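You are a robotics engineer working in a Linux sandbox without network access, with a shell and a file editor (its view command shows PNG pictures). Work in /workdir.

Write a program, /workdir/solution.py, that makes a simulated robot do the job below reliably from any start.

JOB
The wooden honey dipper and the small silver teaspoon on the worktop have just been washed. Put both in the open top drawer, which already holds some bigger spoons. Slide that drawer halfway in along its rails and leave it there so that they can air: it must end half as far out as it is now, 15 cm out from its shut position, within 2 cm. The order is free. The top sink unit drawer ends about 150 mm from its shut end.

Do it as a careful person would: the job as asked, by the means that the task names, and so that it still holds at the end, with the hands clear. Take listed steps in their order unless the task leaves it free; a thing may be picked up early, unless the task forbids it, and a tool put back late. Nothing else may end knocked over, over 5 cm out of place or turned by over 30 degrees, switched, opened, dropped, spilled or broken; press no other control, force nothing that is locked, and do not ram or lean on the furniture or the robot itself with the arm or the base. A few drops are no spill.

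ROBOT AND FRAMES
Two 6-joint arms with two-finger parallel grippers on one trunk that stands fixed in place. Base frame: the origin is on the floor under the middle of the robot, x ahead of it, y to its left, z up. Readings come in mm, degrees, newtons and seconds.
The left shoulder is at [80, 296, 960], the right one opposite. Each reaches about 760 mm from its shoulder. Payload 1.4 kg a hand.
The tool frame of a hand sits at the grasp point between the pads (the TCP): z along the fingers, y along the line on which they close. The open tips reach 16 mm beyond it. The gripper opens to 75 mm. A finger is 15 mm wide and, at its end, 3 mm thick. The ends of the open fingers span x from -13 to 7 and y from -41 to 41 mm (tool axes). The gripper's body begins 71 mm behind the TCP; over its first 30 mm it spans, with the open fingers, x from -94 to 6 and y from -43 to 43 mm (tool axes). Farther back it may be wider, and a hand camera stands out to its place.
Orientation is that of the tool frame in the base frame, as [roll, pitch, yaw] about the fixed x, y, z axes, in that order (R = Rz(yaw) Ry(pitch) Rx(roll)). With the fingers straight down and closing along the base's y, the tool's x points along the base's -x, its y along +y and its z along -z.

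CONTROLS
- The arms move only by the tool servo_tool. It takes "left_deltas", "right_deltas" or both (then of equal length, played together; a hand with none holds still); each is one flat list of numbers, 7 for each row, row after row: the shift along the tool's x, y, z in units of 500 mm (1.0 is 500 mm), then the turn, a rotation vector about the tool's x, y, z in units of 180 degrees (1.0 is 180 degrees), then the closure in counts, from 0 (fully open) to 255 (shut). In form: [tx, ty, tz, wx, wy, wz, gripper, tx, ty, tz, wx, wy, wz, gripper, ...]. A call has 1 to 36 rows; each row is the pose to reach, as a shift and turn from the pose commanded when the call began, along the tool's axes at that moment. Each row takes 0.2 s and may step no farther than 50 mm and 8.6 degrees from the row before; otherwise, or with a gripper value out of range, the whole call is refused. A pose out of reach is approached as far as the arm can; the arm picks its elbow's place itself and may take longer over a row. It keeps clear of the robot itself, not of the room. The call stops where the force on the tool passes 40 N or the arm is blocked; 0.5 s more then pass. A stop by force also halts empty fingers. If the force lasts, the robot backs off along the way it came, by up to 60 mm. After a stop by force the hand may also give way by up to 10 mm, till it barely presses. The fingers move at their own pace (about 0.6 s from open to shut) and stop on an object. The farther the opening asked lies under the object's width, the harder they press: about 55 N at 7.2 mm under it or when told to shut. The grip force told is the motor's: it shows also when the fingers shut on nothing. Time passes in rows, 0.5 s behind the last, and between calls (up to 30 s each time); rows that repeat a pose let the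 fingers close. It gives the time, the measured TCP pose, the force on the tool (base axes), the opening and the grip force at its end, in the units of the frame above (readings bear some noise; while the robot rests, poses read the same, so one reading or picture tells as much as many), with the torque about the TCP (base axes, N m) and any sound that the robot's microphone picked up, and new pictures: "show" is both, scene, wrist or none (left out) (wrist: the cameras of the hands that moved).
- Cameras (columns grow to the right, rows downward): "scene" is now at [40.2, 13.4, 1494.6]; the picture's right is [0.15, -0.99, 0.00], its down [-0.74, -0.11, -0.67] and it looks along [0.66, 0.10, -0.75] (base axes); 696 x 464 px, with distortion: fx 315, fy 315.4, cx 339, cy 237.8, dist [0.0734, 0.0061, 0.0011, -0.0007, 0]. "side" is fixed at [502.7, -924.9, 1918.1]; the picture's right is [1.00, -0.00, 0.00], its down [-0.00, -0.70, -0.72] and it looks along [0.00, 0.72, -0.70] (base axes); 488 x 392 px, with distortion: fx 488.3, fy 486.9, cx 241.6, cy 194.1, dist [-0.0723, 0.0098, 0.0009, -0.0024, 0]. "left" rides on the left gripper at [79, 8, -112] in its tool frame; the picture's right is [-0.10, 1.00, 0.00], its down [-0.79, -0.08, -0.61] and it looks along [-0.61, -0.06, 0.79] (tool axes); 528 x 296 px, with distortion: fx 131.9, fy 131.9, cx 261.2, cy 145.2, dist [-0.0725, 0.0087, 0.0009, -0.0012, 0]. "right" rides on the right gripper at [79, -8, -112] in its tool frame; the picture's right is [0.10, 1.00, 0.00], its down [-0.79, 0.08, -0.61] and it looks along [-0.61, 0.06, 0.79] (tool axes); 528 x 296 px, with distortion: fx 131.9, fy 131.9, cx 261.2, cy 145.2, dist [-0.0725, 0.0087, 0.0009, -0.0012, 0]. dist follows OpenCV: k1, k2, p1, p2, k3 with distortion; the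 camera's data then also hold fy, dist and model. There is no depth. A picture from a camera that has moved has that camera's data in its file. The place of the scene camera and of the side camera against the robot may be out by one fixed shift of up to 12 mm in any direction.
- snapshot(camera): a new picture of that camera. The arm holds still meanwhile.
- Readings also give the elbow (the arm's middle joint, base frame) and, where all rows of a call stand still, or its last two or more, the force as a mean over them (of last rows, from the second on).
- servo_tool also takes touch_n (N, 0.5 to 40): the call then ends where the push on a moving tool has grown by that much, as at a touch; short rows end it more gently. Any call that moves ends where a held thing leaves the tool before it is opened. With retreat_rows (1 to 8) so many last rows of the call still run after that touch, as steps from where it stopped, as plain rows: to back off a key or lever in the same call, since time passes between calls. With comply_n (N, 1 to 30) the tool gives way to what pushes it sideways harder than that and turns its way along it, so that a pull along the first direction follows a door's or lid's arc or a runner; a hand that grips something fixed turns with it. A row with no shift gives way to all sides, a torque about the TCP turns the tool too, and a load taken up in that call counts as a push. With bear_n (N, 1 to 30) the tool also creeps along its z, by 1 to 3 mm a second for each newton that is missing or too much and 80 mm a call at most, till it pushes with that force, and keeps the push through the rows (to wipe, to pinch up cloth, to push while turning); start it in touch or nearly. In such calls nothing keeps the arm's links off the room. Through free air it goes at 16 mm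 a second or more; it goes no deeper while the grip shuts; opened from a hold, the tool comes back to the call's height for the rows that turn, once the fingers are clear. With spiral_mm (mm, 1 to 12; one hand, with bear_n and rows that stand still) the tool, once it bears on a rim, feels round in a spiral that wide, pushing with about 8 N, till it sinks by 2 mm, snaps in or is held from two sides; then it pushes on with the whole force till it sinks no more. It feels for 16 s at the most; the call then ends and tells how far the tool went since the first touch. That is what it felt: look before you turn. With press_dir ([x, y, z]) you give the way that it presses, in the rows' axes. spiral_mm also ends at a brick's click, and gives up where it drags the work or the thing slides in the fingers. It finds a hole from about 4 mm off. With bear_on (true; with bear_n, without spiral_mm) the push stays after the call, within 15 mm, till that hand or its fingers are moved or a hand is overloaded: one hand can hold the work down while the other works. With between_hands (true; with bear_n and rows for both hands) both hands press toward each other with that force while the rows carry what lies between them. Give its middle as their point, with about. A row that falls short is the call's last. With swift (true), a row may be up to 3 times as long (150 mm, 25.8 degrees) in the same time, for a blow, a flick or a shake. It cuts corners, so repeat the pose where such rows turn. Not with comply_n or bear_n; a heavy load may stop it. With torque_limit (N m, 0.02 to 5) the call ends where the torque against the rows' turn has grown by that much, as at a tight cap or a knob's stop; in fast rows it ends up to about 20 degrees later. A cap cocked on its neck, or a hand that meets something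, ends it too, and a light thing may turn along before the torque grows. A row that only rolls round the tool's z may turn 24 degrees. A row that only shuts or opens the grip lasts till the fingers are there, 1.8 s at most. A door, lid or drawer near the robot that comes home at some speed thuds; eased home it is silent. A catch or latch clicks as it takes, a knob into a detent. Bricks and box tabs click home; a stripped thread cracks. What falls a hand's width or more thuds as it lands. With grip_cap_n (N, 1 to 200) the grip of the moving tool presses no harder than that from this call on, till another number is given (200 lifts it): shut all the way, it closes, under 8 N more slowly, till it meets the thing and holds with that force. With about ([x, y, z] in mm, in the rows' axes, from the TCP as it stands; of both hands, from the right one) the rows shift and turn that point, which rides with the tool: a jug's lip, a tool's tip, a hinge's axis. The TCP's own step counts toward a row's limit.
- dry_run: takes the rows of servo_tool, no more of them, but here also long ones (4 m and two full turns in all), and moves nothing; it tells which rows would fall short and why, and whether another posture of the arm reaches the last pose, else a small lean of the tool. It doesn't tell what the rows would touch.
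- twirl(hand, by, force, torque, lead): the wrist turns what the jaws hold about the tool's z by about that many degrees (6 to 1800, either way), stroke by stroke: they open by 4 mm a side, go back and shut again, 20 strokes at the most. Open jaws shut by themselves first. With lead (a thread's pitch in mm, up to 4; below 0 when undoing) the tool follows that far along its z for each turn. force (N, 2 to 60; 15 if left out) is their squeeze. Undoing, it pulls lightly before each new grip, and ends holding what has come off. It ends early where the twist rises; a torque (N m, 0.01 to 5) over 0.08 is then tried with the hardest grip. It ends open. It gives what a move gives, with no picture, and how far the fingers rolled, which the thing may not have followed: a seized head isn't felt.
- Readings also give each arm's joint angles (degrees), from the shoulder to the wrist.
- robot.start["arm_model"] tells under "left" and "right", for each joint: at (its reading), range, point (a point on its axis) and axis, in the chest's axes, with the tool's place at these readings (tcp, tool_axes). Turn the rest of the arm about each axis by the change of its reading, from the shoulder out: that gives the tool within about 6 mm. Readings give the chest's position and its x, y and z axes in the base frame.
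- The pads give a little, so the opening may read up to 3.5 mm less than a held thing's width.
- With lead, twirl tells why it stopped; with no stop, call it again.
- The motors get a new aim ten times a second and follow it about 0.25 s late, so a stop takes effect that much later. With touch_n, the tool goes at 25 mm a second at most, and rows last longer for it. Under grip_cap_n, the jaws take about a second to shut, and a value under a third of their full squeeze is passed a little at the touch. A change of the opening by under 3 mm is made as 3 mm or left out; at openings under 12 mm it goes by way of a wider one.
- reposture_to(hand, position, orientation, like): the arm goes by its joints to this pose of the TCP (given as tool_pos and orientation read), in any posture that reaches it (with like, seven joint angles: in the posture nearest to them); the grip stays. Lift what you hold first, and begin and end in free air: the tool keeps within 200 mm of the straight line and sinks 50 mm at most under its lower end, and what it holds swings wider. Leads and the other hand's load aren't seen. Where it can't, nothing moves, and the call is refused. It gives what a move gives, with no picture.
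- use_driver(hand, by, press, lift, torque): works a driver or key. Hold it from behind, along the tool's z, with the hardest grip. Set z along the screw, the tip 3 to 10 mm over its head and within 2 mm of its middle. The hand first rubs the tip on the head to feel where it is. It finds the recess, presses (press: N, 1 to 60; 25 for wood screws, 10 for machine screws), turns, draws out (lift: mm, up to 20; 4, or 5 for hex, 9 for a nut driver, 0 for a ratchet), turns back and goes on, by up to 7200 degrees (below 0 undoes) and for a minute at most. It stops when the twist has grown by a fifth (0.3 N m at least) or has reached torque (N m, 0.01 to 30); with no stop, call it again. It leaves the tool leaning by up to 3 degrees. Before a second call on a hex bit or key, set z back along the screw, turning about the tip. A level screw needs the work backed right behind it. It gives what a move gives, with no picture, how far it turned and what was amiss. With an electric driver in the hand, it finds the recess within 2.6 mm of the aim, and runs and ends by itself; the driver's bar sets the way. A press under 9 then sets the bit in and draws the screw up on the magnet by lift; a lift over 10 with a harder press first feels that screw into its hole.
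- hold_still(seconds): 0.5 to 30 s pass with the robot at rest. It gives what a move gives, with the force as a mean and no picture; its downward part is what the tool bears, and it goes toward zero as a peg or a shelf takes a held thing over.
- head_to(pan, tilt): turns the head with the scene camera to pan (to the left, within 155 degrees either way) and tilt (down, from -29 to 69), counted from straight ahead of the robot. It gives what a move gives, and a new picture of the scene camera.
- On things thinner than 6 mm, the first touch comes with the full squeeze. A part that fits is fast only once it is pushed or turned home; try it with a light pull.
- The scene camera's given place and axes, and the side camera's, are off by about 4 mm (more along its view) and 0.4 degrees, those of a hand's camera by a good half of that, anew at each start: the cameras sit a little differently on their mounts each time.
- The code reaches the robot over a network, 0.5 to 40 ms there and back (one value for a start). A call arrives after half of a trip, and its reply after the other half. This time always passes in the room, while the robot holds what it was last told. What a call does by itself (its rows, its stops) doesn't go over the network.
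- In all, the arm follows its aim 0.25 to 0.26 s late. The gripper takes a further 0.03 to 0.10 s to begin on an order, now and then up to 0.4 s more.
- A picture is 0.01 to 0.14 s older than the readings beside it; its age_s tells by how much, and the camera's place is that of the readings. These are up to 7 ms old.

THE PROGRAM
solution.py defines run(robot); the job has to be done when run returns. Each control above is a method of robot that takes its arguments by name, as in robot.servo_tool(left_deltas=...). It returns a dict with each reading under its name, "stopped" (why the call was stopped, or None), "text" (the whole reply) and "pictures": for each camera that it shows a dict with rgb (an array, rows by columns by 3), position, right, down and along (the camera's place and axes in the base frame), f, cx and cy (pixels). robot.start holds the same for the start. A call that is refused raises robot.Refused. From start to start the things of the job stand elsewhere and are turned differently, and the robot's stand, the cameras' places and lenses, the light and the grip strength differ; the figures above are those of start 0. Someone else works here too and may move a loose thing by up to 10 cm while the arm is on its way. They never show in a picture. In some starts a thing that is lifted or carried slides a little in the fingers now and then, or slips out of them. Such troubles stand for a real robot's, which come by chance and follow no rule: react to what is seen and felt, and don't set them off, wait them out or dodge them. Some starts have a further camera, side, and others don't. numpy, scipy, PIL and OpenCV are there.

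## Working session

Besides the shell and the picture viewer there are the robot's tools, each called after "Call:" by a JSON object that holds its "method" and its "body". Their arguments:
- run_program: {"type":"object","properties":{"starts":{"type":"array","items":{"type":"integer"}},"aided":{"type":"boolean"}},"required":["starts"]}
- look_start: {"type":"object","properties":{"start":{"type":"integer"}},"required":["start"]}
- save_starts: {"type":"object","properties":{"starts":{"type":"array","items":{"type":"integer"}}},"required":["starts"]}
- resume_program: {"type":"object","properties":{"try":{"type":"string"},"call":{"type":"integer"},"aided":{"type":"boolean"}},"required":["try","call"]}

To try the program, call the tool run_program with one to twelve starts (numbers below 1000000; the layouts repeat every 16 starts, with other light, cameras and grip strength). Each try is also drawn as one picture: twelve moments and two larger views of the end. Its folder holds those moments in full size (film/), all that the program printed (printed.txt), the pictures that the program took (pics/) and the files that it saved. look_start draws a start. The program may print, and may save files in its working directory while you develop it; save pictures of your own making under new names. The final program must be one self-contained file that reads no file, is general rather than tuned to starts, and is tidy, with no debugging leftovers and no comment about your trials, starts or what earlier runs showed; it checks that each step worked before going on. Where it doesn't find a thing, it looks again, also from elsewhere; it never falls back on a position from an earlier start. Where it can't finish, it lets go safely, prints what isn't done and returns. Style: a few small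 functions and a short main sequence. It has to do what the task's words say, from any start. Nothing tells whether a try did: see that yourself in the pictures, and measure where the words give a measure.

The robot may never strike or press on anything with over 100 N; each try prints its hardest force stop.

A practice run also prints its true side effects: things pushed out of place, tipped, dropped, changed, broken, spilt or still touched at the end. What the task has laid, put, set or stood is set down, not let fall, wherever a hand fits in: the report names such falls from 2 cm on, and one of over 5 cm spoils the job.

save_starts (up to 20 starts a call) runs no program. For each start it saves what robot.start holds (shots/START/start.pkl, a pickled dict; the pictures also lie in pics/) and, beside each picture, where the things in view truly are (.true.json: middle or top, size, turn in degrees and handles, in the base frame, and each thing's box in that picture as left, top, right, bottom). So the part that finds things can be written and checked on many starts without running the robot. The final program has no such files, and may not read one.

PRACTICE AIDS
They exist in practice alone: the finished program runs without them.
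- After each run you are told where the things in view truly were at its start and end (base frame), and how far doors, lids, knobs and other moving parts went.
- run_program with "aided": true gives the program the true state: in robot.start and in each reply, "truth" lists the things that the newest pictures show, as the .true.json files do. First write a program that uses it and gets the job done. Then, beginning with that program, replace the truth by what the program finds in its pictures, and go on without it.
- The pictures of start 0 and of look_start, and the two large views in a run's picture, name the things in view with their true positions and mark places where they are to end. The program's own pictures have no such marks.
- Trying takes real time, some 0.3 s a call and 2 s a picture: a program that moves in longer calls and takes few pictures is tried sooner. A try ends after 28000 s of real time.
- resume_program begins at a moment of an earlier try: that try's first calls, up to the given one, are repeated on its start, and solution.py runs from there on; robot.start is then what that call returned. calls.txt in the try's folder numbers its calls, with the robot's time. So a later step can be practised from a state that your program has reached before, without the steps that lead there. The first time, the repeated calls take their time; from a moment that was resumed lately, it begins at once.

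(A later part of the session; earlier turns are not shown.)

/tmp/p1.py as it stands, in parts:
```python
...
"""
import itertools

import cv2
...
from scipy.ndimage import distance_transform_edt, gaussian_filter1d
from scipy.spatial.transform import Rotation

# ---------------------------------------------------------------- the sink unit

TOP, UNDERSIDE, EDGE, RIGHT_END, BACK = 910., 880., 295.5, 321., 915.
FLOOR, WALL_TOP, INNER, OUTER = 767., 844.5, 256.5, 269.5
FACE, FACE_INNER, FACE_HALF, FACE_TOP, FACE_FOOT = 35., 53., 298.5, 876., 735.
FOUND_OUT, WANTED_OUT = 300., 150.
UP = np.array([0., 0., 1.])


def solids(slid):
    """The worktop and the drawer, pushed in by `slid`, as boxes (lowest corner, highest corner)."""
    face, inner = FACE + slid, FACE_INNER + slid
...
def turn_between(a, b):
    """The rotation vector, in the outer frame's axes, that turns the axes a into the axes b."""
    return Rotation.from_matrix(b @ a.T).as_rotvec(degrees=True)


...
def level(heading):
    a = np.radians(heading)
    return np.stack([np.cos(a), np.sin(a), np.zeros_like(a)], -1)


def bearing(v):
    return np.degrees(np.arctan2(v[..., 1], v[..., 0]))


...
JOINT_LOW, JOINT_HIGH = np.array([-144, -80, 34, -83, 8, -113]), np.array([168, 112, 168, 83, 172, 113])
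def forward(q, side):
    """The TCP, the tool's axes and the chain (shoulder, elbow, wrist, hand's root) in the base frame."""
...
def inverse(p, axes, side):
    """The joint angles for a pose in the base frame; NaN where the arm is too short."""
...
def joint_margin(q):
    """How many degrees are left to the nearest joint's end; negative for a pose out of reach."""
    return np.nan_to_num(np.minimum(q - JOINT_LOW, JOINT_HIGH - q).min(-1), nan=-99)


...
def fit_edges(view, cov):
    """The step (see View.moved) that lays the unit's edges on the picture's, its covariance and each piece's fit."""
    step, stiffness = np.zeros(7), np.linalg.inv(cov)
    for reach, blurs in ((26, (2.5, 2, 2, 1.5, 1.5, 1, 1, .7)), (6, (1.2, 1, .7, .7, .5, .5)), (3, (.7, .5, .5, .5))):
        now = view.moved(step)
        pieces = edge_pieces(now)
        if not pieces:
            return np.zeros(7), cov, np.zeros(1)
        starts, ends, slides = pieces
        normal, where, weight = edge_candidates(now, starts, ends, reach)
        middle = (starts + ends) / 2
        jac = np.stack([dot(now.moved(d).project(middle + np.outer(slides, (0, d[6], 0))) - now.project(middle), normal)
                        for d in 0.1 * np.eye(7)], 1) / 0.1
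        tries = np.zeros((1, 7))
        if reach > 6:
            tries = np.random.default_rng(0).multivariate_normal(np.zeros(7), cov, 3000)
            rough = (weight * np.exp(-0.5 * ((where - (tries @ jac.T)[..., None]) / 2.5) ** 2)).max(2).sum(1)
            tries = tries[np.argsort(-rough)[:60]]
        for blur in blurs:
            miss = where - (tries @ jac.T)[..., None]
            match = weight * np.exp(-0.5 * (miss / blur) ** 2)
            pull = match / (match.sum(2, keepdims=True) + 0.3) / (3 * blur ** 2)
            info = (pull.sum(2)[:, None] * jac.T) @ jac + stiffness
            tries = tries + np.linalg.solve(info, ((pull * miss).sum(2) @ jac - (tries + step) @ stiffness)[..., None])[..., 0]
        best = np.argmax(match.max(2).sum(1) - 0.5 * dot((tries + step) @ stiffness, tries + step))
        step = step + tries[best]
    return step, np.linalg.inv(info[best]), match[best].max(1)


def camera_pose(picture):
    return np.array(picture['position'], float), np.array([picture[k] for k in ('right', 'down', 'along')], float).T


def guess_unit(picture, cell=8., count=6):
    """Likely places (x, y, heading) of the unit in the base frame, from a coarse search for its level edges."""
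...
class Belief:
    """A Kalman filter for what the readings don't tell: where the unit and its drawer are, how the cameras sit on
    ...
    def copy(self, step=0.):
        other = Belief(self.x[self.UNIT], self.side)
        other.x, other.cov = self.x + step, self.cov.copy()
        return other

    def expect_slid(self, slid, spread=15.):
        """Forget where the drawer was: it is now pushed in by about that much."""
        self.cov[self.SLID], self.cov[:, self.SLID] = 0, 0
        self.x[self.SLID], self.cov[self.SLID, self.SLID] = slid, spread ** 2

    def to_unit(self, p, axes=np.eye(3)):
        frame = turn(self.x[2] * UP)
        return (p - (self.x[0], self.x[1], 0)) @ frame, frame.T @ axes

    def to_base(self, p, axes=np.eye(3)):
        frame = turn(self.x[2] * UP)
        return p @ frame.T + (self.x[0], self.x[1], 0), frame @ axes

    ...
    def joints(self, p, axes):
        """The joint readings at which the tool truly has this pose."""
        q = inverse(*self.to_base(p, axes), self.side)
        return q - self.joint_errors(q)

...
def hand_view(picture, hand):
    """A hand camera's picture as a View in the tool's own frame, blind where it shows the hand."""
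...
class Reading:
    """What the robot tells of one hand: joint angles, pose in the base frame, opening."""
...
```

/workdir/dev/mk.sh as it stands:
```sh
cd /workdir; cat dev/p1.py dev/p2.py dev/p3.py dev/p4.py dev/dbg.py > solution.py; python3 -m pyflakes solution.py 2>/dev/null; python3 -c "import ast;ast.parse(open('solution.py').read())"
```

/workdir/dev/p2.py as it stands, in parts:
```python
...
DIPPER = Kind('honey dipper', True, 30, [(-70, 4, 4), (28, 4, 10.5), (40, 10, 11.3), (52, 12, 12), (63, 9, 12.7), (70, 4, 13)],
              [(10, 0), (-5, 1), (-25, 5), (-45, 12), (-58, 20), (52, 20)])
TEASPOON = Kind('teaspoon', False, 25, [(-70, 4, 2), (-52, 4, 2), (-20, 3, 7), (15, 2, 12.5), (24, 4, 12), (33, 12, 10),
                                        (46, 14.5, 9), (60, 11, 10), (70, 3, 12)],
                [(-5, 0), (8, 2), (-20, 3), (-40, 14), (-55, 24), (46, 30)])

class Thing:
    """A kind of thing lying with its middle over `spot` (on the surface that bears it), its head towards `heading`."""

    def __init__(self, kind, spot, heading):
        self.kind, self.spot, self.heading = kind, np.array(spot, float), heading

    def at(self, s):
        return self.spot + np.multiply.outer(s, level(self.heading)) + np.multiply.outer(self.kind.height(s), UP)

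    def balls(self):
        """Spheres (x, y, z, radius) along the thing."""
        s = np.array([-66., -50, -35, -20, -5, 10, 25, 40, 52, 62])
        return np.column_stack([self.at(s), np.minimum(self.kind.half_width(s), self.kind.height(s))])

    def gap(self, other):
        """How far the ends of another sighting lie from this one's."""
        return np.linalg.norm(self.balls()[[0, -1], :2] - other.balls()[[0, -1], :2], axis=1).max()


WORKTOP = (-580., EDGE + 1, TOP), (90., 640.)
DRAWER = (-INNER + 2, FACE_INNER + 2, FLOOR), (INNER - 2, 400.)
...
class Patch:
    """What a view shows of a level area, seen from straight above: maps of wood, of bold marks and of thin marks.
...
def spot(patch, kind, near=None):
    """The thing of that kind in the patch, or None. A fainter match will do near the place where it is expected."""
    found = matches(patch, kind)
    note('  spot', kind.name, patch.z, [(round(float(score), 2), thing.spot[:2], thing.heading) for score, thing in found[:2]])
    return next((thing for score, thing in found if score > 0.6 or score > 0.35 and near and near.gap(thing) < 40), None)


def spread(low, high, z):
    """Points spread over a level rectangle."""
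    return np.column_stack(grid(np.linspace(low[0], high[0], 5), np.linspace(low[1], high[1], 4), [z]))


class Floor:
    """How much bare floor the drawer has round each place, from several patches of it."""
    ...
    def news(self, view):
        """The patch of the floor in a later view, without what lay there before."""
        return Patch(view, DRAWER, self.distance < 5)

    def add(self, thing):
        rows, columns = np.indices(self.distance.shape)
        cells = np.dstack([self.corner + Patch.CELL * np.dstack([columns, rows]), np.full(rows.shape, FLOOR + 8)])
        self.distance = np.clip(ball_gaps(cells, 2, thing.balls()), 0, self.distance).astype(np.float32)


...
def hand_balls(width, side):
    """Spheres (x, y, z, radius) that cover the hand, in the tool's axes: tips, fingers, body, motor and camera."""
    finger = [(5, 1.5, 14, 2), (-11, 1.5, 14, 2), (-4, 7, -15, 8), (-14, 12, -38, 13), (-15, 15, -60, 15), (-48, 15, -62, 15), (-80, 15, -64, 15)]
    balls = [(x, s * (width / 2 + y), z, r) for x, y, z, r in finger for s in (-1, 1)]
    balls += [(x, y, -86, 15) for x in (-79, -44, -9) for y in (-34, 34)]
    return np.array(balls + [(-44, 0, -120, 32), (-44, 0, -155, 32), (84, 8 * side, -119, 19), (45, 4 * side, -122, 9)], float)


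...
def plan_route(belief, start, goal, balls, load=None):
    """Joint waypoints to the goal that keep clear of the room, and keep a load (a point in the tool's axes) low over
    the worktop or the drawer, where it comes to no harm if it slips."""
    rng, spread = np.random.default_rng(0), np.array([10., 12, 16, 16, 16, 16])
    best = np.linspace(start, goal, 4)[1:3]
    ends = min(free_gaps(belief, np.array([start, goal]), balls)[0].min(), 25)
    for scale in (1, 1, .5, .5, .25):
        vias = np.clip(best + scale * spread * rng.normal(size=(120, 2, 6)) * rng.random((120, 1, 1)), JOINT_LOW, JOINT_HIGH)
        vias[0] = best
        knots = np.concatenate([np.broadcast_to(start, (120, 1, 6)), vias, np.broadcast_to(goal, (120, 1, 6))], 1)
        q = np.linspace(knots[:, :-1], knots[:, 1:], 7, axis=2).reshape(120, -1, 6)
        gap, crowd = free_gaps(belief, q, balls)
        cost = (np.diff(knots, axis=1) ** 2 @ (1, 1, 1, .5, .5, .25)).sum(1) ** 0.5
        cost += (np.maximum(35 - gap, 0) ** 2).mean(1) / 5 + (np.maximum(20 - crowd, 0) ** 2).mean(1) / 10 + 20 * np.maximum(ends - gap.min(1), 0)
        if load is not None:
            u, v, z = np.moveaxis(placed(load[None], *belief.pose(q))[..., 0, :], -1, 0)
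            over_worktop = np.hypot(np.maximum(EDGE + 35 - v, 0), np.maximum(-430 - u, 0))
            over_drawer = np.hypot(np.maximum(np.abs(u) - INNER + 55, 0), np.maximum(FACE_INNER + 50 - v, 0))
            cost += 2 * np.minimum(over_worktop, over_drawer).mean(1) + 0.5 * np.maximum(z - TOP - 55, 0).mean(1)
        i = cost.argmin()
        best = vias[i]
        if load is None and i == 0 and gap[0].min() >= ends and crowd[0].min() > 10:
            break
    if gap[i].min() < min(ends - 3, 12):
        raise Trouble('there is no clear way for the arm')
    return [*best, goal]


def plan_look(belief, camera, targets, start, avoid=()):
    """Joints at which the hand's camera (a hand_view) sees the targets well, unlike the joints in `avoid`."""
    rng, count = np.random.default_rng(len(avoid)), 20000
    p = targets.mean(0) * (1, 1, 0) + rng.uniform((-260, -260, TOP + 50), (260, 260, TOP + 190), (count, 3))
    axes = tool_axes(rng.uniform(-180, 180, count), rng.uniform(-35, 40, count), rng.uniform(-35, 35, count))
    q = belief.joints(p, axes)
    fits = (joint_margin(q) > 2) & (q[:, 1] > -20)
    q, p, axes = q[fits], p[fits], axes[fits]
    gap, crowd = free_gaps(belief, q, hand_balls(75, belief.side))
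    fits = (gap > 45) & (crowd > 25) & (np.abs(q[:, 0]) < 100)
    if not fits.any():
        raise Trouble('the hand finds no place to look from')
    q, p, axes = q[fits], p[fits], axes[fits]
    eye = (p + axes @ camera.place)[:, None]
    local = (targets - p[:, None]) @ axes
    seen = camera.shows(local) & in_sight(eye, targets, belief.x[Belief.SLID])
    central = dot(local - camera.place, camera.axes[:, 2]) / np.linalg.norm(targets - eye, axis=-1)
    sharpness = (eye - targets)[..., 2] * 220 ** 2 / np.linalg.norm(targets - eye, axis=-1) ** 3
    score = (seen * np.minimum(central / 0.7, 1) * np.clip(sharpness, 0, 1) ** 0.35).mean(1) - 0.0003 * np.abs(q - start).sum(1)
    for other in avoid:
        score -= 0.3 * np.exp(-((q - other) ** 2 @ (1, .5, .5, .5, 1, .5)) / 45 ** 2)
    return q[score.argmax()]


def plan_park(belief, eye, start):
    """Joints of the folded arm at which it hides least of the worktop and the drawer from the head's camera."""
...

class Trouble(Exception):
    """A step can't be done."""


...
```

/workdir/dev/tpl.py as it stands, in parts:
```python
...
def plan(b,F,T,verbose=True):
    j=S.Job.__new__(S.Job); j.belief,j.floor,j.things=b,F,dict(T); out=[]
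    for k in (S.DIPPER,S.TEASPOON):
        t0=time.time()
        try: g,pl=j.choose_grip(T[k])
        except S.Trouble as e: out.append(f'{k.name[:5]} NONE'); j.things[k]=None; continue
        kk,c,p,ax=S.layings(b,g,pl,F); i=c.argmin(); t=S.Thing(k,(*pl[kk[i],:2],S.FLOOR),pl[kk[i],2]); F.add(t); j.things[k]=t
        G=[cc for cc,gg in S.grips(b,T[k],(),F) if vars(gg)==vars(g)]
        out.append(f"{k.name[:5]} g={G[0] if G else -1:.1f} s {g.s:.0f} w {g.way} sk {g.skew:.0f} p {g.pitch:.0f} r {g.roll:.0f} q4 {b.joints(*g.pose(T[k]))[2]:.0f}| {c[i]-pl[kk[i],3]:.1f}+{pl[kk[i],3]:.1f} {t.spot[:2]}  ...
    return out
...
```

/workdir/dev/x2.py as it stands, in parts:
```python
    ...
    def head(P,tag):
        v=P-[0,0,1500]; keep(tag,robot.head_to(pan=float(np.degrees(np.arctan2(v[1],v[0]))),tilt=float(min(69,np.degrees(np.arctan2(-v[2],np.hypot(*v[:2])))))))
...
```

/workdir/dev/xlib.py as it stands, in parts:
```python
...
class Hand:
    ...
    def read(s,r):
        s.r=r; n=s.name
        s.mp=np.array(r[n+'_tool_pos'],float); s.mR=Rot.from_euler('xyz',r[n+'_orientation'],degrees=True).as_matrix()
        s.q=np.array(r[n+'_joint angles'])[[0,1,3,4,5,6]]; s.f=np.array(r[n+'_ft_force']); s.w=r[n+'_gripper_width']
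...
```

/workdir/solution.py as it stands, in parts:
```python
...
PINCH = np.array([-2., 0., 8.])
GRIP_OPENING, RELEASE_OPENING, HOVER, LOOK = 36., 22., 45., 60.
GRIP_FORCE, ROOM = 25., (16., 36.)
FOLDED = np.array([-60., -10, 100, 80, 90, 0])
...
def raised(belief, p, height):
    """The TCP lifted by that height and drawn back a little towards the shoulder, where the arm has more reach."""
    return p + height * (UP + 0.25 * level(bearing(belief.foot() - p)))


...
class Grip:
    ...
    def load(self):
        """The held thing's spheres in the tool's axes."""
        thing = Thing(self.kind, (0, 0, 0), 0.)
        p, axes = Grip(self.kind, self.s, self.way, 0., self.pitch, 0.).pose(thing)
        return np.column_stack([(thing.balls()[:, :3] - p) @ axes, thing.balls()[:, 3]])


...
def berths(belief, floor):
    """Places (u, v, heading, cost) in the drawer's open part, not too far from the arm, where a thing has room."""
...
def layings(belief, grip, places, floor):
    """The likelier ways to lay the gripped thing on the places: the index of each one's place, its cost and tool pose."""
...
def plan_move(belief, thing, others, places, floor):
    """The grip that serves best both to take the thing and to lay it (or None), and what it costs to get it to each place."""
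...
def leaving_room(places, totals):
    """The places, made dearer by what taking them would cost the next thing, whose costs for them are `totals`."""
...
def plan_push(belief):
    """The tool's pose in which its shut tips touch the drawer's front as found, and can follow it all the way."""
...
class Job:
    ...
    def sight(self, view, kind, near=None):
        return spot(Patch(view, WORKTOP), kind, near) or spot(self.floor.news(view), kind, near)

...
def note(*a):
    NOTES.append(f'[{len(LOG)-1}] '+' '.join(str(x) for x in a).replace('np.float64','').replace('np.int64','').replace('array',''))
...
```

View /workdir/view/a.png

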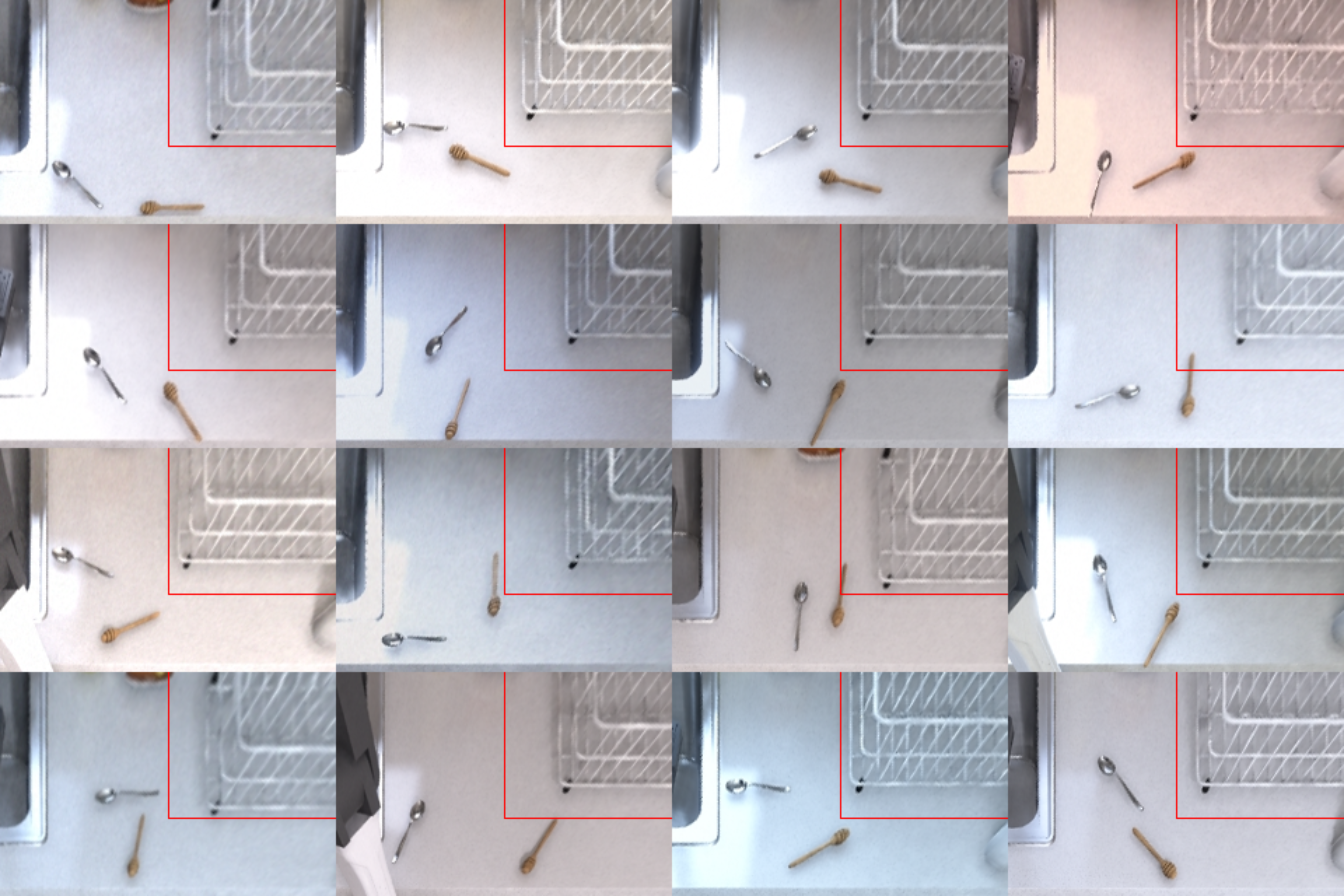

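```bash
cd /workdir/dev && python3 - <<'E'
s=open('p2.py').read()
s=s.replace("rng, spread = np.random.default_rng(0), np.array([10., 12, 16, 16, 16, 16])\n    best = np.linspace(start, goal, 4)[1:3]","best, sway = np.linspace(start, goal, 4)[1:3], np.array([10., 12, 16, 16, 16, 16])")
s=s.replace("scale * spread * rng.normal(size=(120, 2, 6)) * rng.random((120, 1, 1))","scale * sway * RANDOM.normal(size=(120, 2, 6)) * RANDOM.random((120, 1, 1))")
s=s.replace("raise Trouble('there is no clear way for the arm')","raise Mishap('there is no clear way for the arm')")
s=s.replace("    rng, count = np.random.default_rng(len(avoid)), 20000\n","    count = 20000\n").replace("rng.uniform","RANDOM.uniform")
s=s.replace("raise Trouble('the hand finds no place to look from')","raise Mishap('the hand finds no place to look from')")
i=s.index("class Trouble")
s=s[:i].rstrip()+"\n"
open('p2.py','w').write(s)
s=open('p1.py').read()
s=s.replace("import itertools\n","import contextlib\nimport itertools\n")
s=s.replace("from scipy.spatial.transform import Rotation\n","""from scipy.spatial.transform import Rotation

RANDOM = np.random.default_rng(0)


class Trouble(Exception):
    \"\"\"A step can't be done.\"\"\"


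class Mishap(Trouble):
    \"\"\"A step went wrong, but is worth another try.\"\"\"

""")
s=s.replace("np.random.default_rng(0).multivariate_normal","RANDOM.multivariate_normal")
open('p1.py','w').write(s)
E
cat > p4.py <<'E'


# ---------------------------------------------------------------- moving an arm

class Arm:
    """One arm, moved by the joint readings that it is to reach."""

    def __init__(self, robot, name):
        self.robot, self.name, self.side = robot, name, 1 if name == 'left' else -1
        self.now = Reading(robot.start, name)
        self.aim, self.closure = (self.now.p, self.now.axes), 0.

    def play(self, poses, **options):
        """Run through poses in the base frame in one call."""
        p0, axes0 = self.aim
        rows = [(*((p - p0) @ axes0 / 500), *(axes0.T @ turn_between(axes0, axes) / 180), self.closure) for p, axes in poses]
        try:
            reply = self.robot.servo_tool(**{self.name + '_deltas': np.ravel(rows).tolist()}, **options)
        except self.robot.Refused as refusal:
            raise Mishap(f'a move of the {self.name} arm was refused ({refusal})')
        self.now = Reading(reply, self.name)
        self.aim = (self.now.p, self.now.axes) if reply['stopped'] or 'out of reach' in reply['text'] else poses[-1]
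        if 'out of reach' in reply['text']: note('  SHORT', [l for l in reply['text'].split('\n') if 'out of reach' in l], self.now.q)
        if reply['stopped']:
            self.now = Reading(self.robot.hold_still(seconds=1.), self.name)
            raise Mishap(f"the {self.name} arm was stopped ({reply['stopped']})")

    def aimed(self):
        """The joint angles of the commanded pose."""
        q = inverse(*self.aim, self.side)
        return self.now.q if np.isnan(q).any() else q

    def follow(self, waypoints, step=40.):
        """Go through joint waypoints in rows of at most `step` mm."""
        knots = np.array([self.aimed(), *np.clip(waypoints, JOINT_LOW - 3.5, JOINT_HIGH + 3.5)])
        if np.isnan(knots).any():
            raise Mishap(f'a pose is out of the reach of the {self.name} arm')
        q = np.concatenate([np.linspace(a, b, 60) for a, b in zip(knots, knots[1:])])
        p, axes, _ = forward(q, self.side)
        turned = np.degrees(Rotation.from_matrix(axes[1:] @ np.swapaxes(axes[:-1], 1, 2)).magnitude())
        way = np.r_[0, np.cumsum(np.maximum(np.linalg.norm(np.diff(p, axis=0), axis=1) / step, turned / min(7, step / 4)))]
        marks = np.r_[np.linspace(0, way[-1], int(way[-1]) + 2)[1:], way[-1]]
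        poses = list(zip(*forward(np.column_stack([np.interp(marks, way, joint) for joint in q.T]), self.side)[:2]))
        for first in range(0, len(poses), 36):
            self.play(poses[first:first + 36])

    def nudge(self, q, step):
        """Go the short way to the joint readings q, aiming off by as much as the soft joints now fall short."""
        self.follow([q + self.aimed() - self.now.q], step)

    def open_to(self, width):
        """Set the opening for the following moves."""
        self.closure = float(np.clip(255 * (1 - width / 75), 0, 255))

    def work_fingers(self, width):
        self.open_to(width)
        self.play([self.aim] * (4 if width else 8), grip_cap_n=GRIP_FORCE)

    def holds(self):
        return self.closure == 255 and 0.7 < self.now.width < 32

    def rise(self):
        """Lift the hand from where it starts to above the worktop's level."""
        low, high = (inverse(np.r_[self.now.p[:2], z], self.now.axes, self.side) for z in (TOP + 30, TOP + 105))
        self.follow([low, np.minimum(high, JOINT_HIGH - 3)])


# ---------------------------------------------------------------- the job

class Job:
    """What is known of the room, and the steps of the work."""

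    def __init__(self, robot):
        self.robot, self.arms = robot, [Arm(robot, 'left'), Arm(robot, 'right')]
        self.things, self.looked_from, self.taken_at = {}, [], {}

    def find_unit(self):
        """Find the sink unit, and give the picking to the arm that is nearer to the free part of its worktop."""
        picture = self.robot.start['pictures']['scene']
        for arm in self.arms:
            arm.rise()
        for pan in (None, 0., 45., -45., 90.):
            if pan is not None:
                picture = self.robot.head_to(pan=pan, tilt=48.)['pictures']['scene']
            beliefs = [Belief(guess) for guess in guess_unit(picture)]
            fits = [belief.learn(picture)[1].sum() for belief in beliefs]
            note('unit', np.round(fits))
            if max(fits) > 55:
                break
        else:
            raise Trouble('the sink unit is not to be seen')
        self.belief, self.eye = beliefs[np.argmax(fits)], camera_pose(picture)[0]
        self.arm, self.other = self.arms[::1 if self.belief.to_base(np.array([-280., 400, 0]))[0][1] > 0 else -1]
        self.belief.side = self.arm.side
        self.camera = hand_view(self.robot.start['pictures'][self.arm.name], Reading(self.robot.start, self.arm.name))
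        self.other.follow([FOLDED])

    def go(self, q):
        """Take the working arm, with what it holds, through free air to the joints q."""
        if self.arm.holds():
            balls = np.r_[hand_balls(10, self.arm.side), self.grip.load()]
            self.arm.follow(plan_route(self.belief, self.arm.now.q, q, balls, PINCH), 25.)
        else:
            self.arm.follow(plan_route(self.belief, self.arm.now.q, q, hand_balls(75, self.arm.side)))

    def park(self):
        self.go(plan_park(self.belief, self.belief.to_unit(self.eye)[0], self.arm.now.q))

    def learn(self, picture, hand=None):
        """Take in the picture if the unit's edges fit it well. Gives its View and whether they did."""
        belief = self.belief.copy()
        fit = belief.learn(picture, hand)[1]
        note('learn', len(fit), round(fit.mean(), 2), belief.x[3:4], belief.x[10:16])
        if fit.mean() > 0.38:
            self.belief = belief
        return self.belief.view(picture, hand), fit.mean() > 0.38

    def head_look(self, target):
        way = self.belief.to_base(np.array(target, float))[0] - self.eye
        tilt = np.degrees(np.arctan2(-way[2], np.hypot(*way[:2])))
        return self.learn(self.robot.head_to(pan=float(bearing(way)), tilt=float(min(tilt, 68)))['pictures']['scene'])

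    def overview(self):
        """Move the working arm out of the way and look at the worktop and the drawer with the head."""
        self.park()
        return self.head_look((-130, 280, 880))[0]

    def hand_look(self, targets=None):
        """A picture from the hand, from a new place that shows the targets, or else from where it is."""
        if targets is not None:
            self.looked_from.append(plan_look(self.belief, self.camera, targets, self.arm.now.q, self.looked_from))
            self.go(self.looked_from[-1])
        return self.learn(self.robot.snapshot(camera=self.arm.name)['pictures'][self.arm.name], self.arm.now)

    def survey(self):
        """Find the things, learn how the hand truly stands from the drawer's edges, and map the drawer's floor."""
        view = self.overview()
        self.things = {kind: spot(Patch(view, WORKTOP), kind) for kind in KINDS}
        patches = [Patch(view, DRAWER)]
        for _ in range(7):
            view, fitted = self.hand_look(spread((-250, 60), (100, 290), FLOOR + 40))
            patches += [Patch(view, DRAWER)] * int(fitted)
            if len(patches) == 4:
                self.floor = Floor(patches)
                return
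        raise Trouble("the hand's camera doesn't make out the drawer")

    def search(self, kind):
        """Look for the kind with the head and then from several places with the hand; in the drawer too, if it has
        been in the hand."""
        worktop, drawer = spread((-480, 310), (-60, 560), TOP + 2), spread((-230, 70), (200, 290), FLOOR + 2)
        carried = kind in self.taken_at
        for targets in (None, drawer, worktop, drawer, worktop) if carried else (None, worktop, worktop, worktop):
            view = self.overview() if targets is None else self.hand_look(targets)[0]
            thing = spot(Patch(view, WORKTOP), kind) or carried and spot(self.floor.news(view), kind)
            if thing:
                return thing
        raise Trouble(f'the {kind.name} is not to be seen')

    def choose_grip(self, thing):
        """The grip for the thing, and the places for it that leave room for the one after it."""
        others = [other for other in self.things.values() if other and other.spot[2] == TOP]
        places = berths(self.belief, self.floor)
        for other in others:
            places = leaving_room(places, plan_move(self.belief, other, (), places, self.floor)[1])
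        grip, totals = plan_move(self.belief, thing, np.reshape([other.balls() for other in others], (-1, 4)), places, self.floor)
        if grip is None:
            raise Trouble(f'the {thing.kind.name} is out of reach')
        note('grip', thing.kind.name, thing.spot, thing.heading, round(totals.min(), 1), {k: round(v) for k, v in vars(grip).items() if k != 'kind'})
        return grip, places

    def hover(self, thing):
        """Bring the open hand over the thing and look at it afresh, until it lies where the grip was chosen for."""
        for _ in range(4):
            self.grip, self.places = self.choose_grip(thing)
            p, axes = self.grip.pose(thing)
            self.go(self.belief.joints(raised(p, axes, LOOK), axes))
            seen = spot(Patch(self.hand_look()[0], WORKTOP), thing.kind, thing)
            if seen is None:
                break
            note('seen', seen.spot, seen.heading)
            if thing.gap(seen) < 15 and joint_margin(self.belief.joints(*self.grip.pose(seen))) > -2:
                return seen
            thing = seen
        raise Mishap(f'the {thing.kind.name} is no longer where it was seen')

    def lower(self, p, axes, press):
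        """Bring the tool down to the pose, and on until it is aimed `press` mm below it."""
        for height in (30, 15, 7, 2, -2, -4, -4, -4, -6):
            self.arm.nudge(self.belief.joints(raised(p, axes, height), axes), 10.)
            note('  lower', height, self.belief.pose(self.arm.now.q)[0] - p, round(self.belief.pose(self.arm.aimed())[0][2] - p[2], 1))
            if self.belief.pose(self.arm.aimed())[0][2] < p[2] - press:
                return

    def lift(self):
        p, axes = self.belief.pose(self.arm.now.q)
        self.arm.follow([self.belief.joints(raised(p, axes, height), axes) for height in (15, HOVER + 5)], 12.)

    def check_hold(self):
        note('width', self.arm.now.width)
        if not self.arm.holds():
            raise Mishap(f'the {self.grip.kind.name} is not in the hand')

    def pick(self, thing):
        thing = self.hover(thing)
        pose = self.grip.pose(thing)
        self.arm.open_to(self.grip.opening)
        self.lower(*pose, 9.)
        self.arm.work_fingers(0)
        self.check_hold()
        self.taken_at[thing.kind] = pose
        self.lift()
        self.check_hold()

    def set_down(self, p, axes):
        """Carry the gripped thing to the tool's pose, and let go of it there."""
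        self.go(self.belief.joints(raised(p, axes, HOVER), axes))
        self.check_hold()
        self.lower(p, axes, 2.)
        self.check_hold()
        self.arm.work_fingers(self.arm.now.width + 16)
        self.lift()

    def lay(self):
        """Lay the gripped thing in the drawer. Gives it as it is then seen, or else as the hand left it."""
        k, cost, p, axes = layings(self.belief, self.grip, self.places, self.floor)
        i = cost.argmin()
        u, v, heading, _ = self.places[k[i]]
        note('lay', round(cost[i], 1), (u, v, heading), self.belief.joints(p[i], axes[i]))
        self.set_down(p[i], axes[i])
        laid = Thing(self.grip.kind, (u, v, FLOOR), heading)
        return spot(self.floor.news(self.hand_look()[0]), laid.kind, laid) or laid

    def stow(self, kind):
        """Put the kind into the drawer, unless it already lies there."""
        thing = self.things.pop(kind, None)
        if not self.arm.holds():
            thing = thing or self.search(kind)
            if thing.spot[2] == TOP:
                self.pick(thing)
        self.things[kind] = self.lay() if self.arm.holds() else thing
        self.floor.add(self.things[kind])

    def left_over(self):
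        """The kinds that the head still sees on the worktop."""
        patch = Patch(self.overview(), WORKTOP)
        seen = {kind: thing for kind in KINDS if (thing := spot(patch, kind))}
        self.things.update(seen)
        return list(seen)

    def measure_drawer(self, expected):
        """How far the drawer has been pushed in, from a head picture."""
        for target in ((0, 150, 850), (-60, 200, 800), (60, 100, 850)):
            self.belief.expect_slid(expected)
            if self.head_look(target)[1]:
                note('slid', round(expected, 1), round(self.belief.x[Belief.SLID], 1))
                return self.belief.x[Belief.SLID]
        raise Trouble("the drawer can't be made out")

    def slide_drawer(self):
        """Push the drawer's front with the free hand's shut tips, in ever shorter strokes, each measured by sight."""
        arm, rough, wanted = self.other, Belief(self.belief.x[Belief.UNIT], self.other.side), FOUND_OUT - WANTED_OUT
        p, axes = plan_push(rough)
        note('push', p, axes[:, 2], rough.joints(p, axes))

        def stroke(length, step):
            start = rough.pose(arm.aimed())[0][1] - p[1]
            arm.follow([rough.joints(p + (0, start + v, 0), axes) for v in np.linspace(0, length, 6)[1:]], step)
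        self.park()
        slid = rough.x[Belief.SLID] = self.belief.x[Belief.SLID]
        arm.open_to(0)
        arm.follow(plan_route(rough, arm.now.q, rough.joints(p + (0, slid - 50, 0), axes), hand_balls(75, arm.side)))
        more = 40 + 0.8 * (wanted - slid)
        for _ in range(10):
            stroke(more, 8.)
            slid = self.measure_drawer(max(slid, rough.pose(arm.now.q)[0][1] - p[1]))
            more = 0.9 * (wanted - slid)
            if more < 3:
                break
        stroke(-90, 15.)
        rough.x[Belief.SLID] = slid
        arm.follow(plan_route(rough, arm.now.q, FOLDED, hand_balls(0, arm.side)))
        out = FOUND_OUT - self.measure_drawer(slid)
        if abs(out - WANTED_OUT) > 12:
            raise (Mishap if out > WANTED_OUT else Trouble)(f'the drawer stands {out:.0f} mm out')
        print(f'The drawer stands {out:.0f} mm out.')

    def recover(self):
        """After a mishap, free an empty hand of what is between its fingers, and lift it off what is under it."""
        with contextlib.suppress(Mishap):
            if self.arm.closure == 255 and not self.arm.holds():
                self.arm.work_fingers(RELEASE_OPENING)
            p = self.belief.pose(self.arm.now.q)[0]
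            if p[2] < (TOP if p[1] > EDGE - 20 else FLOOR) + HOVER:
                self.lift()

    def let_go(self):
        """Put back what the hand still holds, and take the hand out of the way."""
        with contextlib.suppress(Trouble):
            if self.arm.holds():
                self.set_down(*self.taken_at[self.grip.kind])
            self.park()

    def persist(self, step, *details):
        """Do the step, and again after mishaps. Where it can't be done, let go and say why."""
        for tries_left in reversed(range(8)):
            try:
                return step(*details)
            except Trouble as trouble:
                note('TROUBLE', trouble)
                self.recover()
                if not (tries_left and isinstance(trouble, Mishap)):
                    self.let_go()
                    return print('Not done:', trouble)


def run(robot):
    job = Job(robot)
    try:
        job.find_unit()
        job.survey()
    except Trouble as trouble:
        return print('Nothing is done:', trouble)
    for kind in KINDS:
        job.persist(job.stow, kind)
    for kind in job.persist(job.left_over) or ():
        job.persist(job.stow, kind)
    job.persist(job.slide_drawer)
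E
python3 - <<'E'
s=open('/workdir/dev/p2.py').read()
s=s.replace("\n\n\nclass Thing:","\nKINDS = DIPPER, TEASPOON\n\n\nclass Thing:")
open('/workdir/dev/p2.py','w').write(s)
s=open('/workdir/dev/p4.py').read()
s=s.replace("""        else:
            self.arm.follow(plan_route(self.belief, self.arm.now.q, q, hand_balls(75, self.arm.side)))
""","""        else:
            self.arm.follow(plan_route(self.belief, self.arm.now.q, q, hand_balls(self.arm.now.width, self.arm.side)))
            if self.arm.now.width < 70:
                self.arm.work_fingers(75)
""")
open('/workdir/dev/p4.py','w').write(s)
s=open('/workdir/dev/tpl.py').read()
s=s.replace("        t0=time.time()\n","        t0=time.time(); j.things.pop(k)\n")
open('/workdir/dev/tpl.py','w').write(s)
E
sh mk.sh; wc -l ../solution.py
```

```text
1164 ../solution.py
```

Call:
{"method": "run_program", "body": {"starts": [1,2,6,7,9,5], "aided": true}}

```text
start 1: the program ran to its end; ended at 135 s after 60 calls; force stops 0; side effects: none; picture: runs/009_start1/film.png
truly, at the start (base frame, mm): honey dipper middle [641.0, 187.0, 922.0], turned 115.0 degrees; top sink unit drawer inside top [756.0, -62.0, 768.0], turned -45.0 degrees; teaspoon middle [598.0, 334.0, 917.0], turned 139.0 degrees; top sink unit drawer middle [709.0, -109.0, 787.0], slid to 300.0 (shut 0.0, open 475.0); spoon middle [537.0, 0.0, 776.0], turned 48.0 degrees; spoon middle [587.0, -35.0, 776.0], turned 43.0 degrees
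truly, at the end (base frame, mm): honey dipper middle [744.0, 17.0, 779.0], turned 179.0 degrees; top sink unit drawer inside top [861.0, 43.0, 768.0], turned -45.0 degrees; teaspoon middle [692.0, -37.0, 775.0], turned 149.0 degrees; top sink unit drawer middle [814.0, -4.0, 787.0], slid to 151.2 (shut 0.0, open 475.0); tap spout middle [566.0, 778.0, 1182.0], turned to 0.0 degrees (shut 0.0, open 60.0); tap lever middle [663.0, 791.0, 982.0], turned to 0.0 degrees (shut 0.0, open 40.0); washing-up liquid middle [837.0, 602.0, 1019.0], turned -45.0 degrees; cap of the washing-up liquid middle [837.0, 602.0, 1126.0], turned -45.0 degrees; spray bottle trigger middle [868.0, 515.0, 1135.0], turned to -0.0 degrees (shut 0.0, open 20.0); spray bottle middle [894.0, 489.0, 1045.0], turned -45.0 degrees
truly, parts that move: top sink unit drawer slides from 0 (shut) to 475 (open) mm: 300 at the start, 151.2 to 300 on the way, 151.2 at the end; spray bottle trigger turns from 0 (shut) to 20 (open) degrees: -0 at the start, -0 to -0 on the way, -0 at the end; second sink unit drawer slides from 0 (shut) to 475 (open) mm: 0 at the start, 0 to 0 on the way, 0 at the end; tap spout turns from 0 (shut) to 60 (open) degrees: 0 at the start, 0 to 0 on the way, 0 at the end; tap lever turns from 0 (shut) to 40 (open) degrees: 0 at the start, 0 to 0 on the way, 0 at the end
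The drawer stands 151 mm out.

start 2: the program ran to its end; ended at 139 s after 64 calls; force stops 0; side effects: none; picture: runs/009_start2/film.png
truly, at the start (base frame, mm): honey dipper middle [662.0, 105.0, 922.0], turned 123.0 degrees; top sink unit drawer inside top [756.0, -62.0, 768.0], turned -45.0 degrees; teaspoon middle [626.0, 262.0, 917.0], turned -23.0 degrees; top sink unit drawer middle [709.0, -109.0, 787.0], slid to 300.0 (shut 0.0, open 475.0); spoon middle [537.0, 0.0, 776.0], turned 48.0 degrees; spoon middle [587.0, -35.0, 776.0], turned 43.0 degrees
truly, at the end (base frame, mm): honey dipper middle [759.0, -26.0, 774.0], turned 94.0 degrees; teaspoon middle [720.0, -31.0, 775.0], turned -90.0 degrees; top sink unit drawer middle [815.0, -3.0, 787.0], slid to 149.8 (shut 0.0, open 475.0); tap spout middle [566.0, 778.0, 1182.0], turned to 0.0 degrees (shut 0.0, open 60.0); tap lever middle [663.0, 791.0, 982.0], turned to 0.0 degrees (shut 0.0, open 40.0); washing-up liquid middle [837.0, 603.0, 1019.0], turned -45.0 degrees; cap of the washing-up liquid middle [837.0, 603.0, 1126.0], turned -45.0 degrees; spray bottle trigger middle [868.0, 516.0, 1135.0], turned to -0.0 degrees (shut 0.0, open 20.0); spray bottle middle [893.0, 490.0, 1045.0], turned -45.0 degrees
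truly, parts that move: top sink unit drawer slides from 0 (shut) to 475 (open) mm: 300 at the start, 149.8 to 300 on the way, 149.8 at the end; second sink unit drawer slides from 0 (shut) to 475 (open) mm: 0 at the start, 0 to 0 on the way, 0 at the end; spray bottle trigger turns from 0 (shut) to 20 (open) degrees: -0 at the start, -0 to -0 on the way, -0 at the end; tap spout turns from 0 (shut) to 60 (open) degrees: 0 at the start, 0 to 0 on the way, 0 at the end; tap lever turns from 0 (shut) to 40 (open) degrees: 0 at the start, 0 to 0 on the way, 0 at the end
The drawer stands 150 mm out.

start 6: the program ran to its end; ended at 140 s after 62 calls; force stops 0; side effects: none; picture: runs/009_start6/film.png
truly, at the start (base frame, mm): honey dipper middle [618.0, 130.0, 922.0], turned 20.0 degrees; top sink unit drawer inside top [756.0, -62.0, 768.0], turned -45.0 degrees; teaspoon middle [576.0, 325.0, 917.0], turned -94.0 degrees; top sink unit drawer middle [709.0, -109.0, 787.0], slid to 300.0 (shut 0.0, open 475.0); spoon middle [537.0, 0.0, 776.0], turned 48.0 degrees; spoon middle [587.0, -35.0, 776.0], turned 43.0 degrees
truly, at the end (base frame, mm): honey dipper middle [701.0, -10.0, 779.0], turned -90.0 degrees; teaspoon middle [745.0, -25.0, 775.0], turned 93.0 degrees; top sink unit drawer middle [815.0, -3.0, 787.0], slid to 150.9 (shut 0.0, open 475.0); tap spout middle [566.0, 778.0, 1182.0], turned to 0.0 degrees (shut 0.0, open 60.0); tap lever middle [663.0, 791.0, 982.0], turned to 0.0 degrees (shut 0.0, open 40.0); washing-up liquid middle [842.0, 598.0, 1019.0], turned -45.0 degrees; cap of the washing-up liquid middle [842.0, 598.0, 1126.0], turned -45.0 degrees; spray bottle trigger middle [873.0, 510.0, 1135.0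], turned to -0.0 degrees (shut 0.0, open 20.0); spray bottle middle [899.0, 484.0, 1045.0], turned -45.0 degrees
truly, parts that move: top sink unit drawer slides from 0 (shut) to 475 (open) mm: 300 at the start, 150.9 to 300 on the way, 150.9 at the end; second sink unit drawer slides from 0 (shut) to 475 (open) mm: 0 at the start, 0 to 0 on the way, 0 at the end; spray bottle trigger turns from 0 (shut) to 20 (open) degrees: -0 at the start, -0 to -0 on the way, -0 at the end; tap spout turns from 0 (shut) to 60 (open) degrees: 0 at the start, 0 to 0 on the way, 0 at the end; tap lever turns from 0 (shut) to 40 (open) degrees: 0 at the start, 0 to 0 on the way, 0 at the end
The drawer stands 151 mm out.

start 7: the program ran to its end; ended at 130 s after 62 calls; force stops 0; side effects: none; picture: runs/009_start7/film.png
truly, at the start (base frame, mm): honey dipper middle [701.0, 132.0, 922.0], turned -142.0 degrees; top sink unit drawer inside top [756.0, -62.0, 768.0], turned -45.0 degrees; teaspoon middle [559.0, 237.0, 917.0], turned -32.0 degrees; top sink unit drawer middle [709.0, -109.0, 787.0], slid to 300.0 (shut 0.0, open 475.0); spoon middle [537.0, 0.0, 776.0], turned 48.0 degrees; spoon middle [587.0, -35.0, 776.0], turned 43.0 degrees
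truly, at the end (base frame, mm): honey dipper middle [757.0, 17.0, 779.0], turned 176.0 degrees; top sink unit drawer inside top [863.0, 44.0, 768.0], turned -45.0 degrees; teaspoon middle [728.0, -38.0, 775.0], turned -15.0 degrees; top sink unit drawer middle [816.0, -3.0, 787.0], slid to 149.6 (shut 0.0, open 475.0); tap spout middle [566.0, 778.0, 1182.0], turned to 0.0 degrees (shut 0.0, open 60.0); tap lever middle [663.0, 791.0, 982.0], turned to 0.0 degrees (shut 0.0, open 40.0); washing-up liquid middle [895.0, 544.0, 1019.0], turned -45.0 degrees
truly, parts that move: top sink unit drawer slides from 0 (shut) to 475 (open) mm: 300 at the start, 149.6 to 300 on the way, 149.6 at the end; second sink unit drawer slides from 0 (shut) to 475 (open) mm: 0 at the start, 0 to 0 on the way, 0 at the end; tap spout turns from 0 (shut) to 60 (open) degrees: 0 at the start, 0 to 0 on the way, 0 at the end; tap lever turns from 0 (shut) to 40 (open) degrees: 0 at the start, 0 to 0 on the way, 0 at the end
The drawer stands 151 mm out.

start 9: the program ran to its end; ended at 130 s after 61 calls; force stops 0; side effects: none; picture: runs/009_start9/film.png
truly, at the start (base frame, mm): honey dipper middle [703.0, 204.0, 922.0], turned -139.0 degrees; top sink unit drawer inside top [756.0, -62.0, 768.0], turned -45.0 degrees; teaspoon middle [501.0, 243.0, 917.0], turned 139.0 degrees; top sink unit drawer middle [709.0, -109.0, 787.0], slid to 300.0 (shut 0.0, open 475.0); spoon middle [537.0, 0.0, 776.0], turned 48.0 degrees; spoon middle [587.0, -35.0, 776.0], turned 43.0 degrees
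truly, at the end (base frame, mm): honey dipper middle [749.0, 21.0, 775.0], turned 175.0 degrees; top sink unit drawer inside top [861.0, 43.0, 768.0], turned -45.0 degrees; teaspoon middle [694.0, -43.0, 775.0], turned 169.0 degrees; top sink unit drawer middle [814.0, -4.0, 787.0], slid to 151.7 (shut 0.0, open 475.0); tap spout middle [566.0, 778.0, 1182.0], turned to 0.0 degrees (shut 0.0, open 60.0); tap lever middle [663.0, 791.0, 982.0], turned to 0.0 degrees (shut 0.0, open 40.0); washing-up liquid middle [902.0, 538.0, 1019.0], turned -45.0 degrees
truly, parts that move: top sink unit drawer slides from 0 (shut) to 475 (open) mm: 300 at the start, 151.7 to 300 on the way, 151.7 at the end; spray bottle trigger turns from 0 (shut) to 20 (open) degrees: -0 at the start, -0 to -0 on the way, -0 at the end; second sink unit drawer slides from 0 (shut) to 475 (open) mm: 0 at the start, 0 to 0 on the way, 0 at the end; tap spout turns from 0 (shut) to 60 (open) degrees: 0 at the start, 0 to 0 on the way, 0 at the end; tap lever turns from 0 (shut) to 40 (open) degrees: 0 at the start, 0 to 0 on the way, 0 at the end
The drawer stands 151 mm out.

start 5: the program ran to its end; ended at 130 s after 64 calls; force stops 0; side effects: none; picture: runs/009_start5/film.png
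truly, at the start (base frame, mm): honey dipper middle [576.0, 185.0, 922.0], turned -155.0 degrees; top sink unit drawer inside top [756.0, -62.0, 768.0], turned -45.0 degrees; teaspoon middle [677.0, 319.0, 917.0], turned -174.0 degrees; top sink unit drawer middle [709.0, -109.0, 787.0], slid to 300.0 (shut 0.0, open 475.0); spoon middle [537.0, 0.0, 776.0], turned 48.0 degrees; spoon middle [587.0, -35.0, 776.0], turned 43.0 degrees
truly, at the end (base frame, mm): honey dipper middle [699.0, -37.0, 779.0], turned 92.0 degrees; teaspoon middle [762.0, -10.0, 775.0], turned 105.0 degrees; top sink unit drawer middle [815.0, -3.0, 787.0], slid to 150.6 (shut 0.0, open 475.0); tap spout middle [566.0, 778.0, 1182.0], turned to 0.0 degrees (shut 0.0, open 60.0); tap lever middle [663.0, 791.0, 982.0], turned to 0.0 degrees (shut 0.0, open 40.0)
truly, parts that move: top sink unit drawer slides from 0 (shut) to 475 (open) mm: 300 at the start, 150.6 to 300 on the way, 150.6 at the end; second sink unit drawer slides from 0 (shut) to 475 (open) mm: 0 at the start, 0 to 0 on the way, 0 at the end; spray bottle trigger turns from 0 (shut) to 20 (open) degrees: -0 at the start, -0 to -0 on the way, -0 at the end; tap spout turns from 0 (shut) to 60 (open) degrees: 0 at the start, 0 to 0 on the way, 0 at the end; tap lever turns from 0 (shut) to 40 (open) degrees: 0 at the start, 0 to 0 on the way, 0 at the end
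The drawer stands 150 mm out.
```

```bash
cd /workdir && cat > dev/sum.py <<'E'
"""one compact line-set per run from notes.txt"""
import sys,re,glob
for pat in sys.argv[1:]:
  for d in sorted(glob.glob(f'/workdir/runs/{pat}'),key=lambda d:int(d.split('start')[-1])):
    out=d.split('/')[-1]+':'; low=None
    for l in open(d+'/notes.txt'):
        m=re.match(r'\[(\d+)\] +(\w+) ?(.*)',l)
        if not m:
            if 'Error' in l: out+=' '+l.strip()
            continue
        i,k,r=m.groups(); n=[float(x) for x in re.findall(r'-?\d+\.?\d*',r)]
        if k!='lower' and low: out+=f' z{low[3]:.0f}/{low[4]:.0f}'; low=None
        if k=='grip': out+=f"\n  [{i}] {r[:3]} ({n[0]:.0f},{n[1]:.0f},{n[3]:.0f}) c{n[4]:.0f} s{n[5]:.0f} k{n[7]:.0f} p{n[8]:.0f} r{n[9]:.0f}"
        elif k=='spot': 
            a=re.findall(r'-?\d+\.?\d*',r); out+=f" {r[0]}{'W' if n[0]>900 else 'D'}{n[1] if len(n)>1 else 0:.2f}"
        elif k=='seen': out+=f' >({n[0]:.0f},{n[1]:.0f},{n[3]:.0f})'
        elif k=='lower': low=n
        elif k=='width': out+=f' w{n[0]:.1f}'
        elif k=='lay': out+=f' lay c{n[0]:.0f} ({n[1]:.0f},{n[2]:.0f},{n[3]:.0f})'
        elif k=='TROUBLE': out+=f" !![{i}] "+re.sub(r'stopped in |\(left hand\): |; the commanded.*|the (left|right) arm was stopped |\(the readings.*','',r)[:70]
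        elif k=='SHORT': out+=f' SHORT[{i}]'
        elif k=='learn' and n[1]<.5: out+=f' fit{n[1]}'
        elif k=='push': out+='\n  push'
        elif k=='slid': out+=f' {n[1]:.0f}'
        elif k=='Traceback': out+=' TRACEBACK'
    print(out)
E
python3 dev/sum.py '009_*'
```

```text
009_start1: hW1.18 tW0.85
  [11] hon (-257,404,160) c20 s10 k18 p40 r5 hW1.24 >(-255,401,160) z3/-12 w6.7 w6.7 lay c15 (-60,210,225) w6.7 z5/-2 w6.7 hD1.08
  [28] tea (-391,477,185) c20 s-5 k9 p30 r5 tW0.77 >(-393,474,184) z1/-10 w2.2 w2.2 lay c17 (-60,130,210) w2.2 z4/-5 w2.2 tD0.51 hW0.00 tW0.40
  push 96 144 149 149
009_start2: hW1.16 tW0.81
  [11] hon (-182,359,169) c22 s10 k9 p45 r5 hW1.24 >(-232,330,181)
  [13] hon (-232,330,181) c18 s10 k0 p35 r0 hW1.22 >(-228,329,181) z-0/-10 w6.5 w6.5 lay c16 (-24,170,135) w6.5 z2/-5 w6.5 hD1.16
  [31] tea (-323,446,21) c7 s-5 k0 p40 r0 tW0.92 >(-329,444,21) z-2/-10 w6.0 w6.0 lay c5 (-60,150,315) w6.0 z1/-7 w5.9 tD0.28 hW0.02 tW0.31
  push 107 142 150 150
009_start5: hW1.04 tW0.97
  [11] hon (-301,356,251) c18 s10 k0 p35 r0 hW0.80 >(-304,355,250) z0/-10 w6.5 w6.5 lay c16 (-60,130,135) w6.5 z3/-8 w6.5 hD0.92
  [29] tea (-325,521,230) c24 s-5 k0 p45 r0 fit0.33 tW1.05 >(-332,516,230) z-3/-11 w5.4 w5.4 lay c20 (-36,190,150) w5.4 z2/-2 w5.4 tD0.78 hW0.02 tW0.36
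  push 100 144 149 150
009_start6: hW1.05 tW0.83
  [11] hon (-233,348,64) c26 s-5 k-9 p40 r0 hW1.02 >(-233,350,65) z1/-12 w6.6 w6.6 lay c22 (-72,150,315) w6.6 z6/-2 w6.6 hD1.03
  [29] tea (-400,452,311) c24 s-5 k-18 p40 r-5 fit0.33 tW0.80 >(-403,452,311) z2/-9 w5.3 w5.3 lay c19 (-36,170,135) w5.3 z5/-3 w5.3 tD0.50 hW0.00 tW0.42
  push 98 146 149 149
009_start7: hW1.13 tW0.81
  [11] hon (-176,406,263) c35 s10 k-18 p50 r-15 hW1.07 >(-182,395,263) z0/-12 w5.9 w5.9 lay c21 (-60,210,225) w5.9 z4/-4 w5.9 hD1.06
  [28] tea (-353,378,12) c21 s-5 k0 p40 r0 tW0.83 >(-358,381,13) z-3/-10 w5.9 w5.9 lay c18 (-48,150,30) w5.9 z-2/-7 w5.9 tD0.25 hW0.00 tW0.39
  push 105 146 150 149
009_start9: hW0.89 tW1.10
  [11] hon (-225,459,266) c33 s10 k-27 p50 r0 hW0.74 >(-224,455,265) z5/-15 w6.6 w6.6 lay c16 (-60,210,225) w6.3 z7/-5 w6.6 fit0.41 hD0.88
  [28] tea (-395,343,184) c17 s-5 k0 p35 r0 tW1.07 >(-397,342,183) z1/-13 w5.6 w5.6 lay c15 (-60,130,210) w5.6 z2/-5 w5.6 tD0.32 hW0.02 tW0.39
  push 97 144 149 149
```

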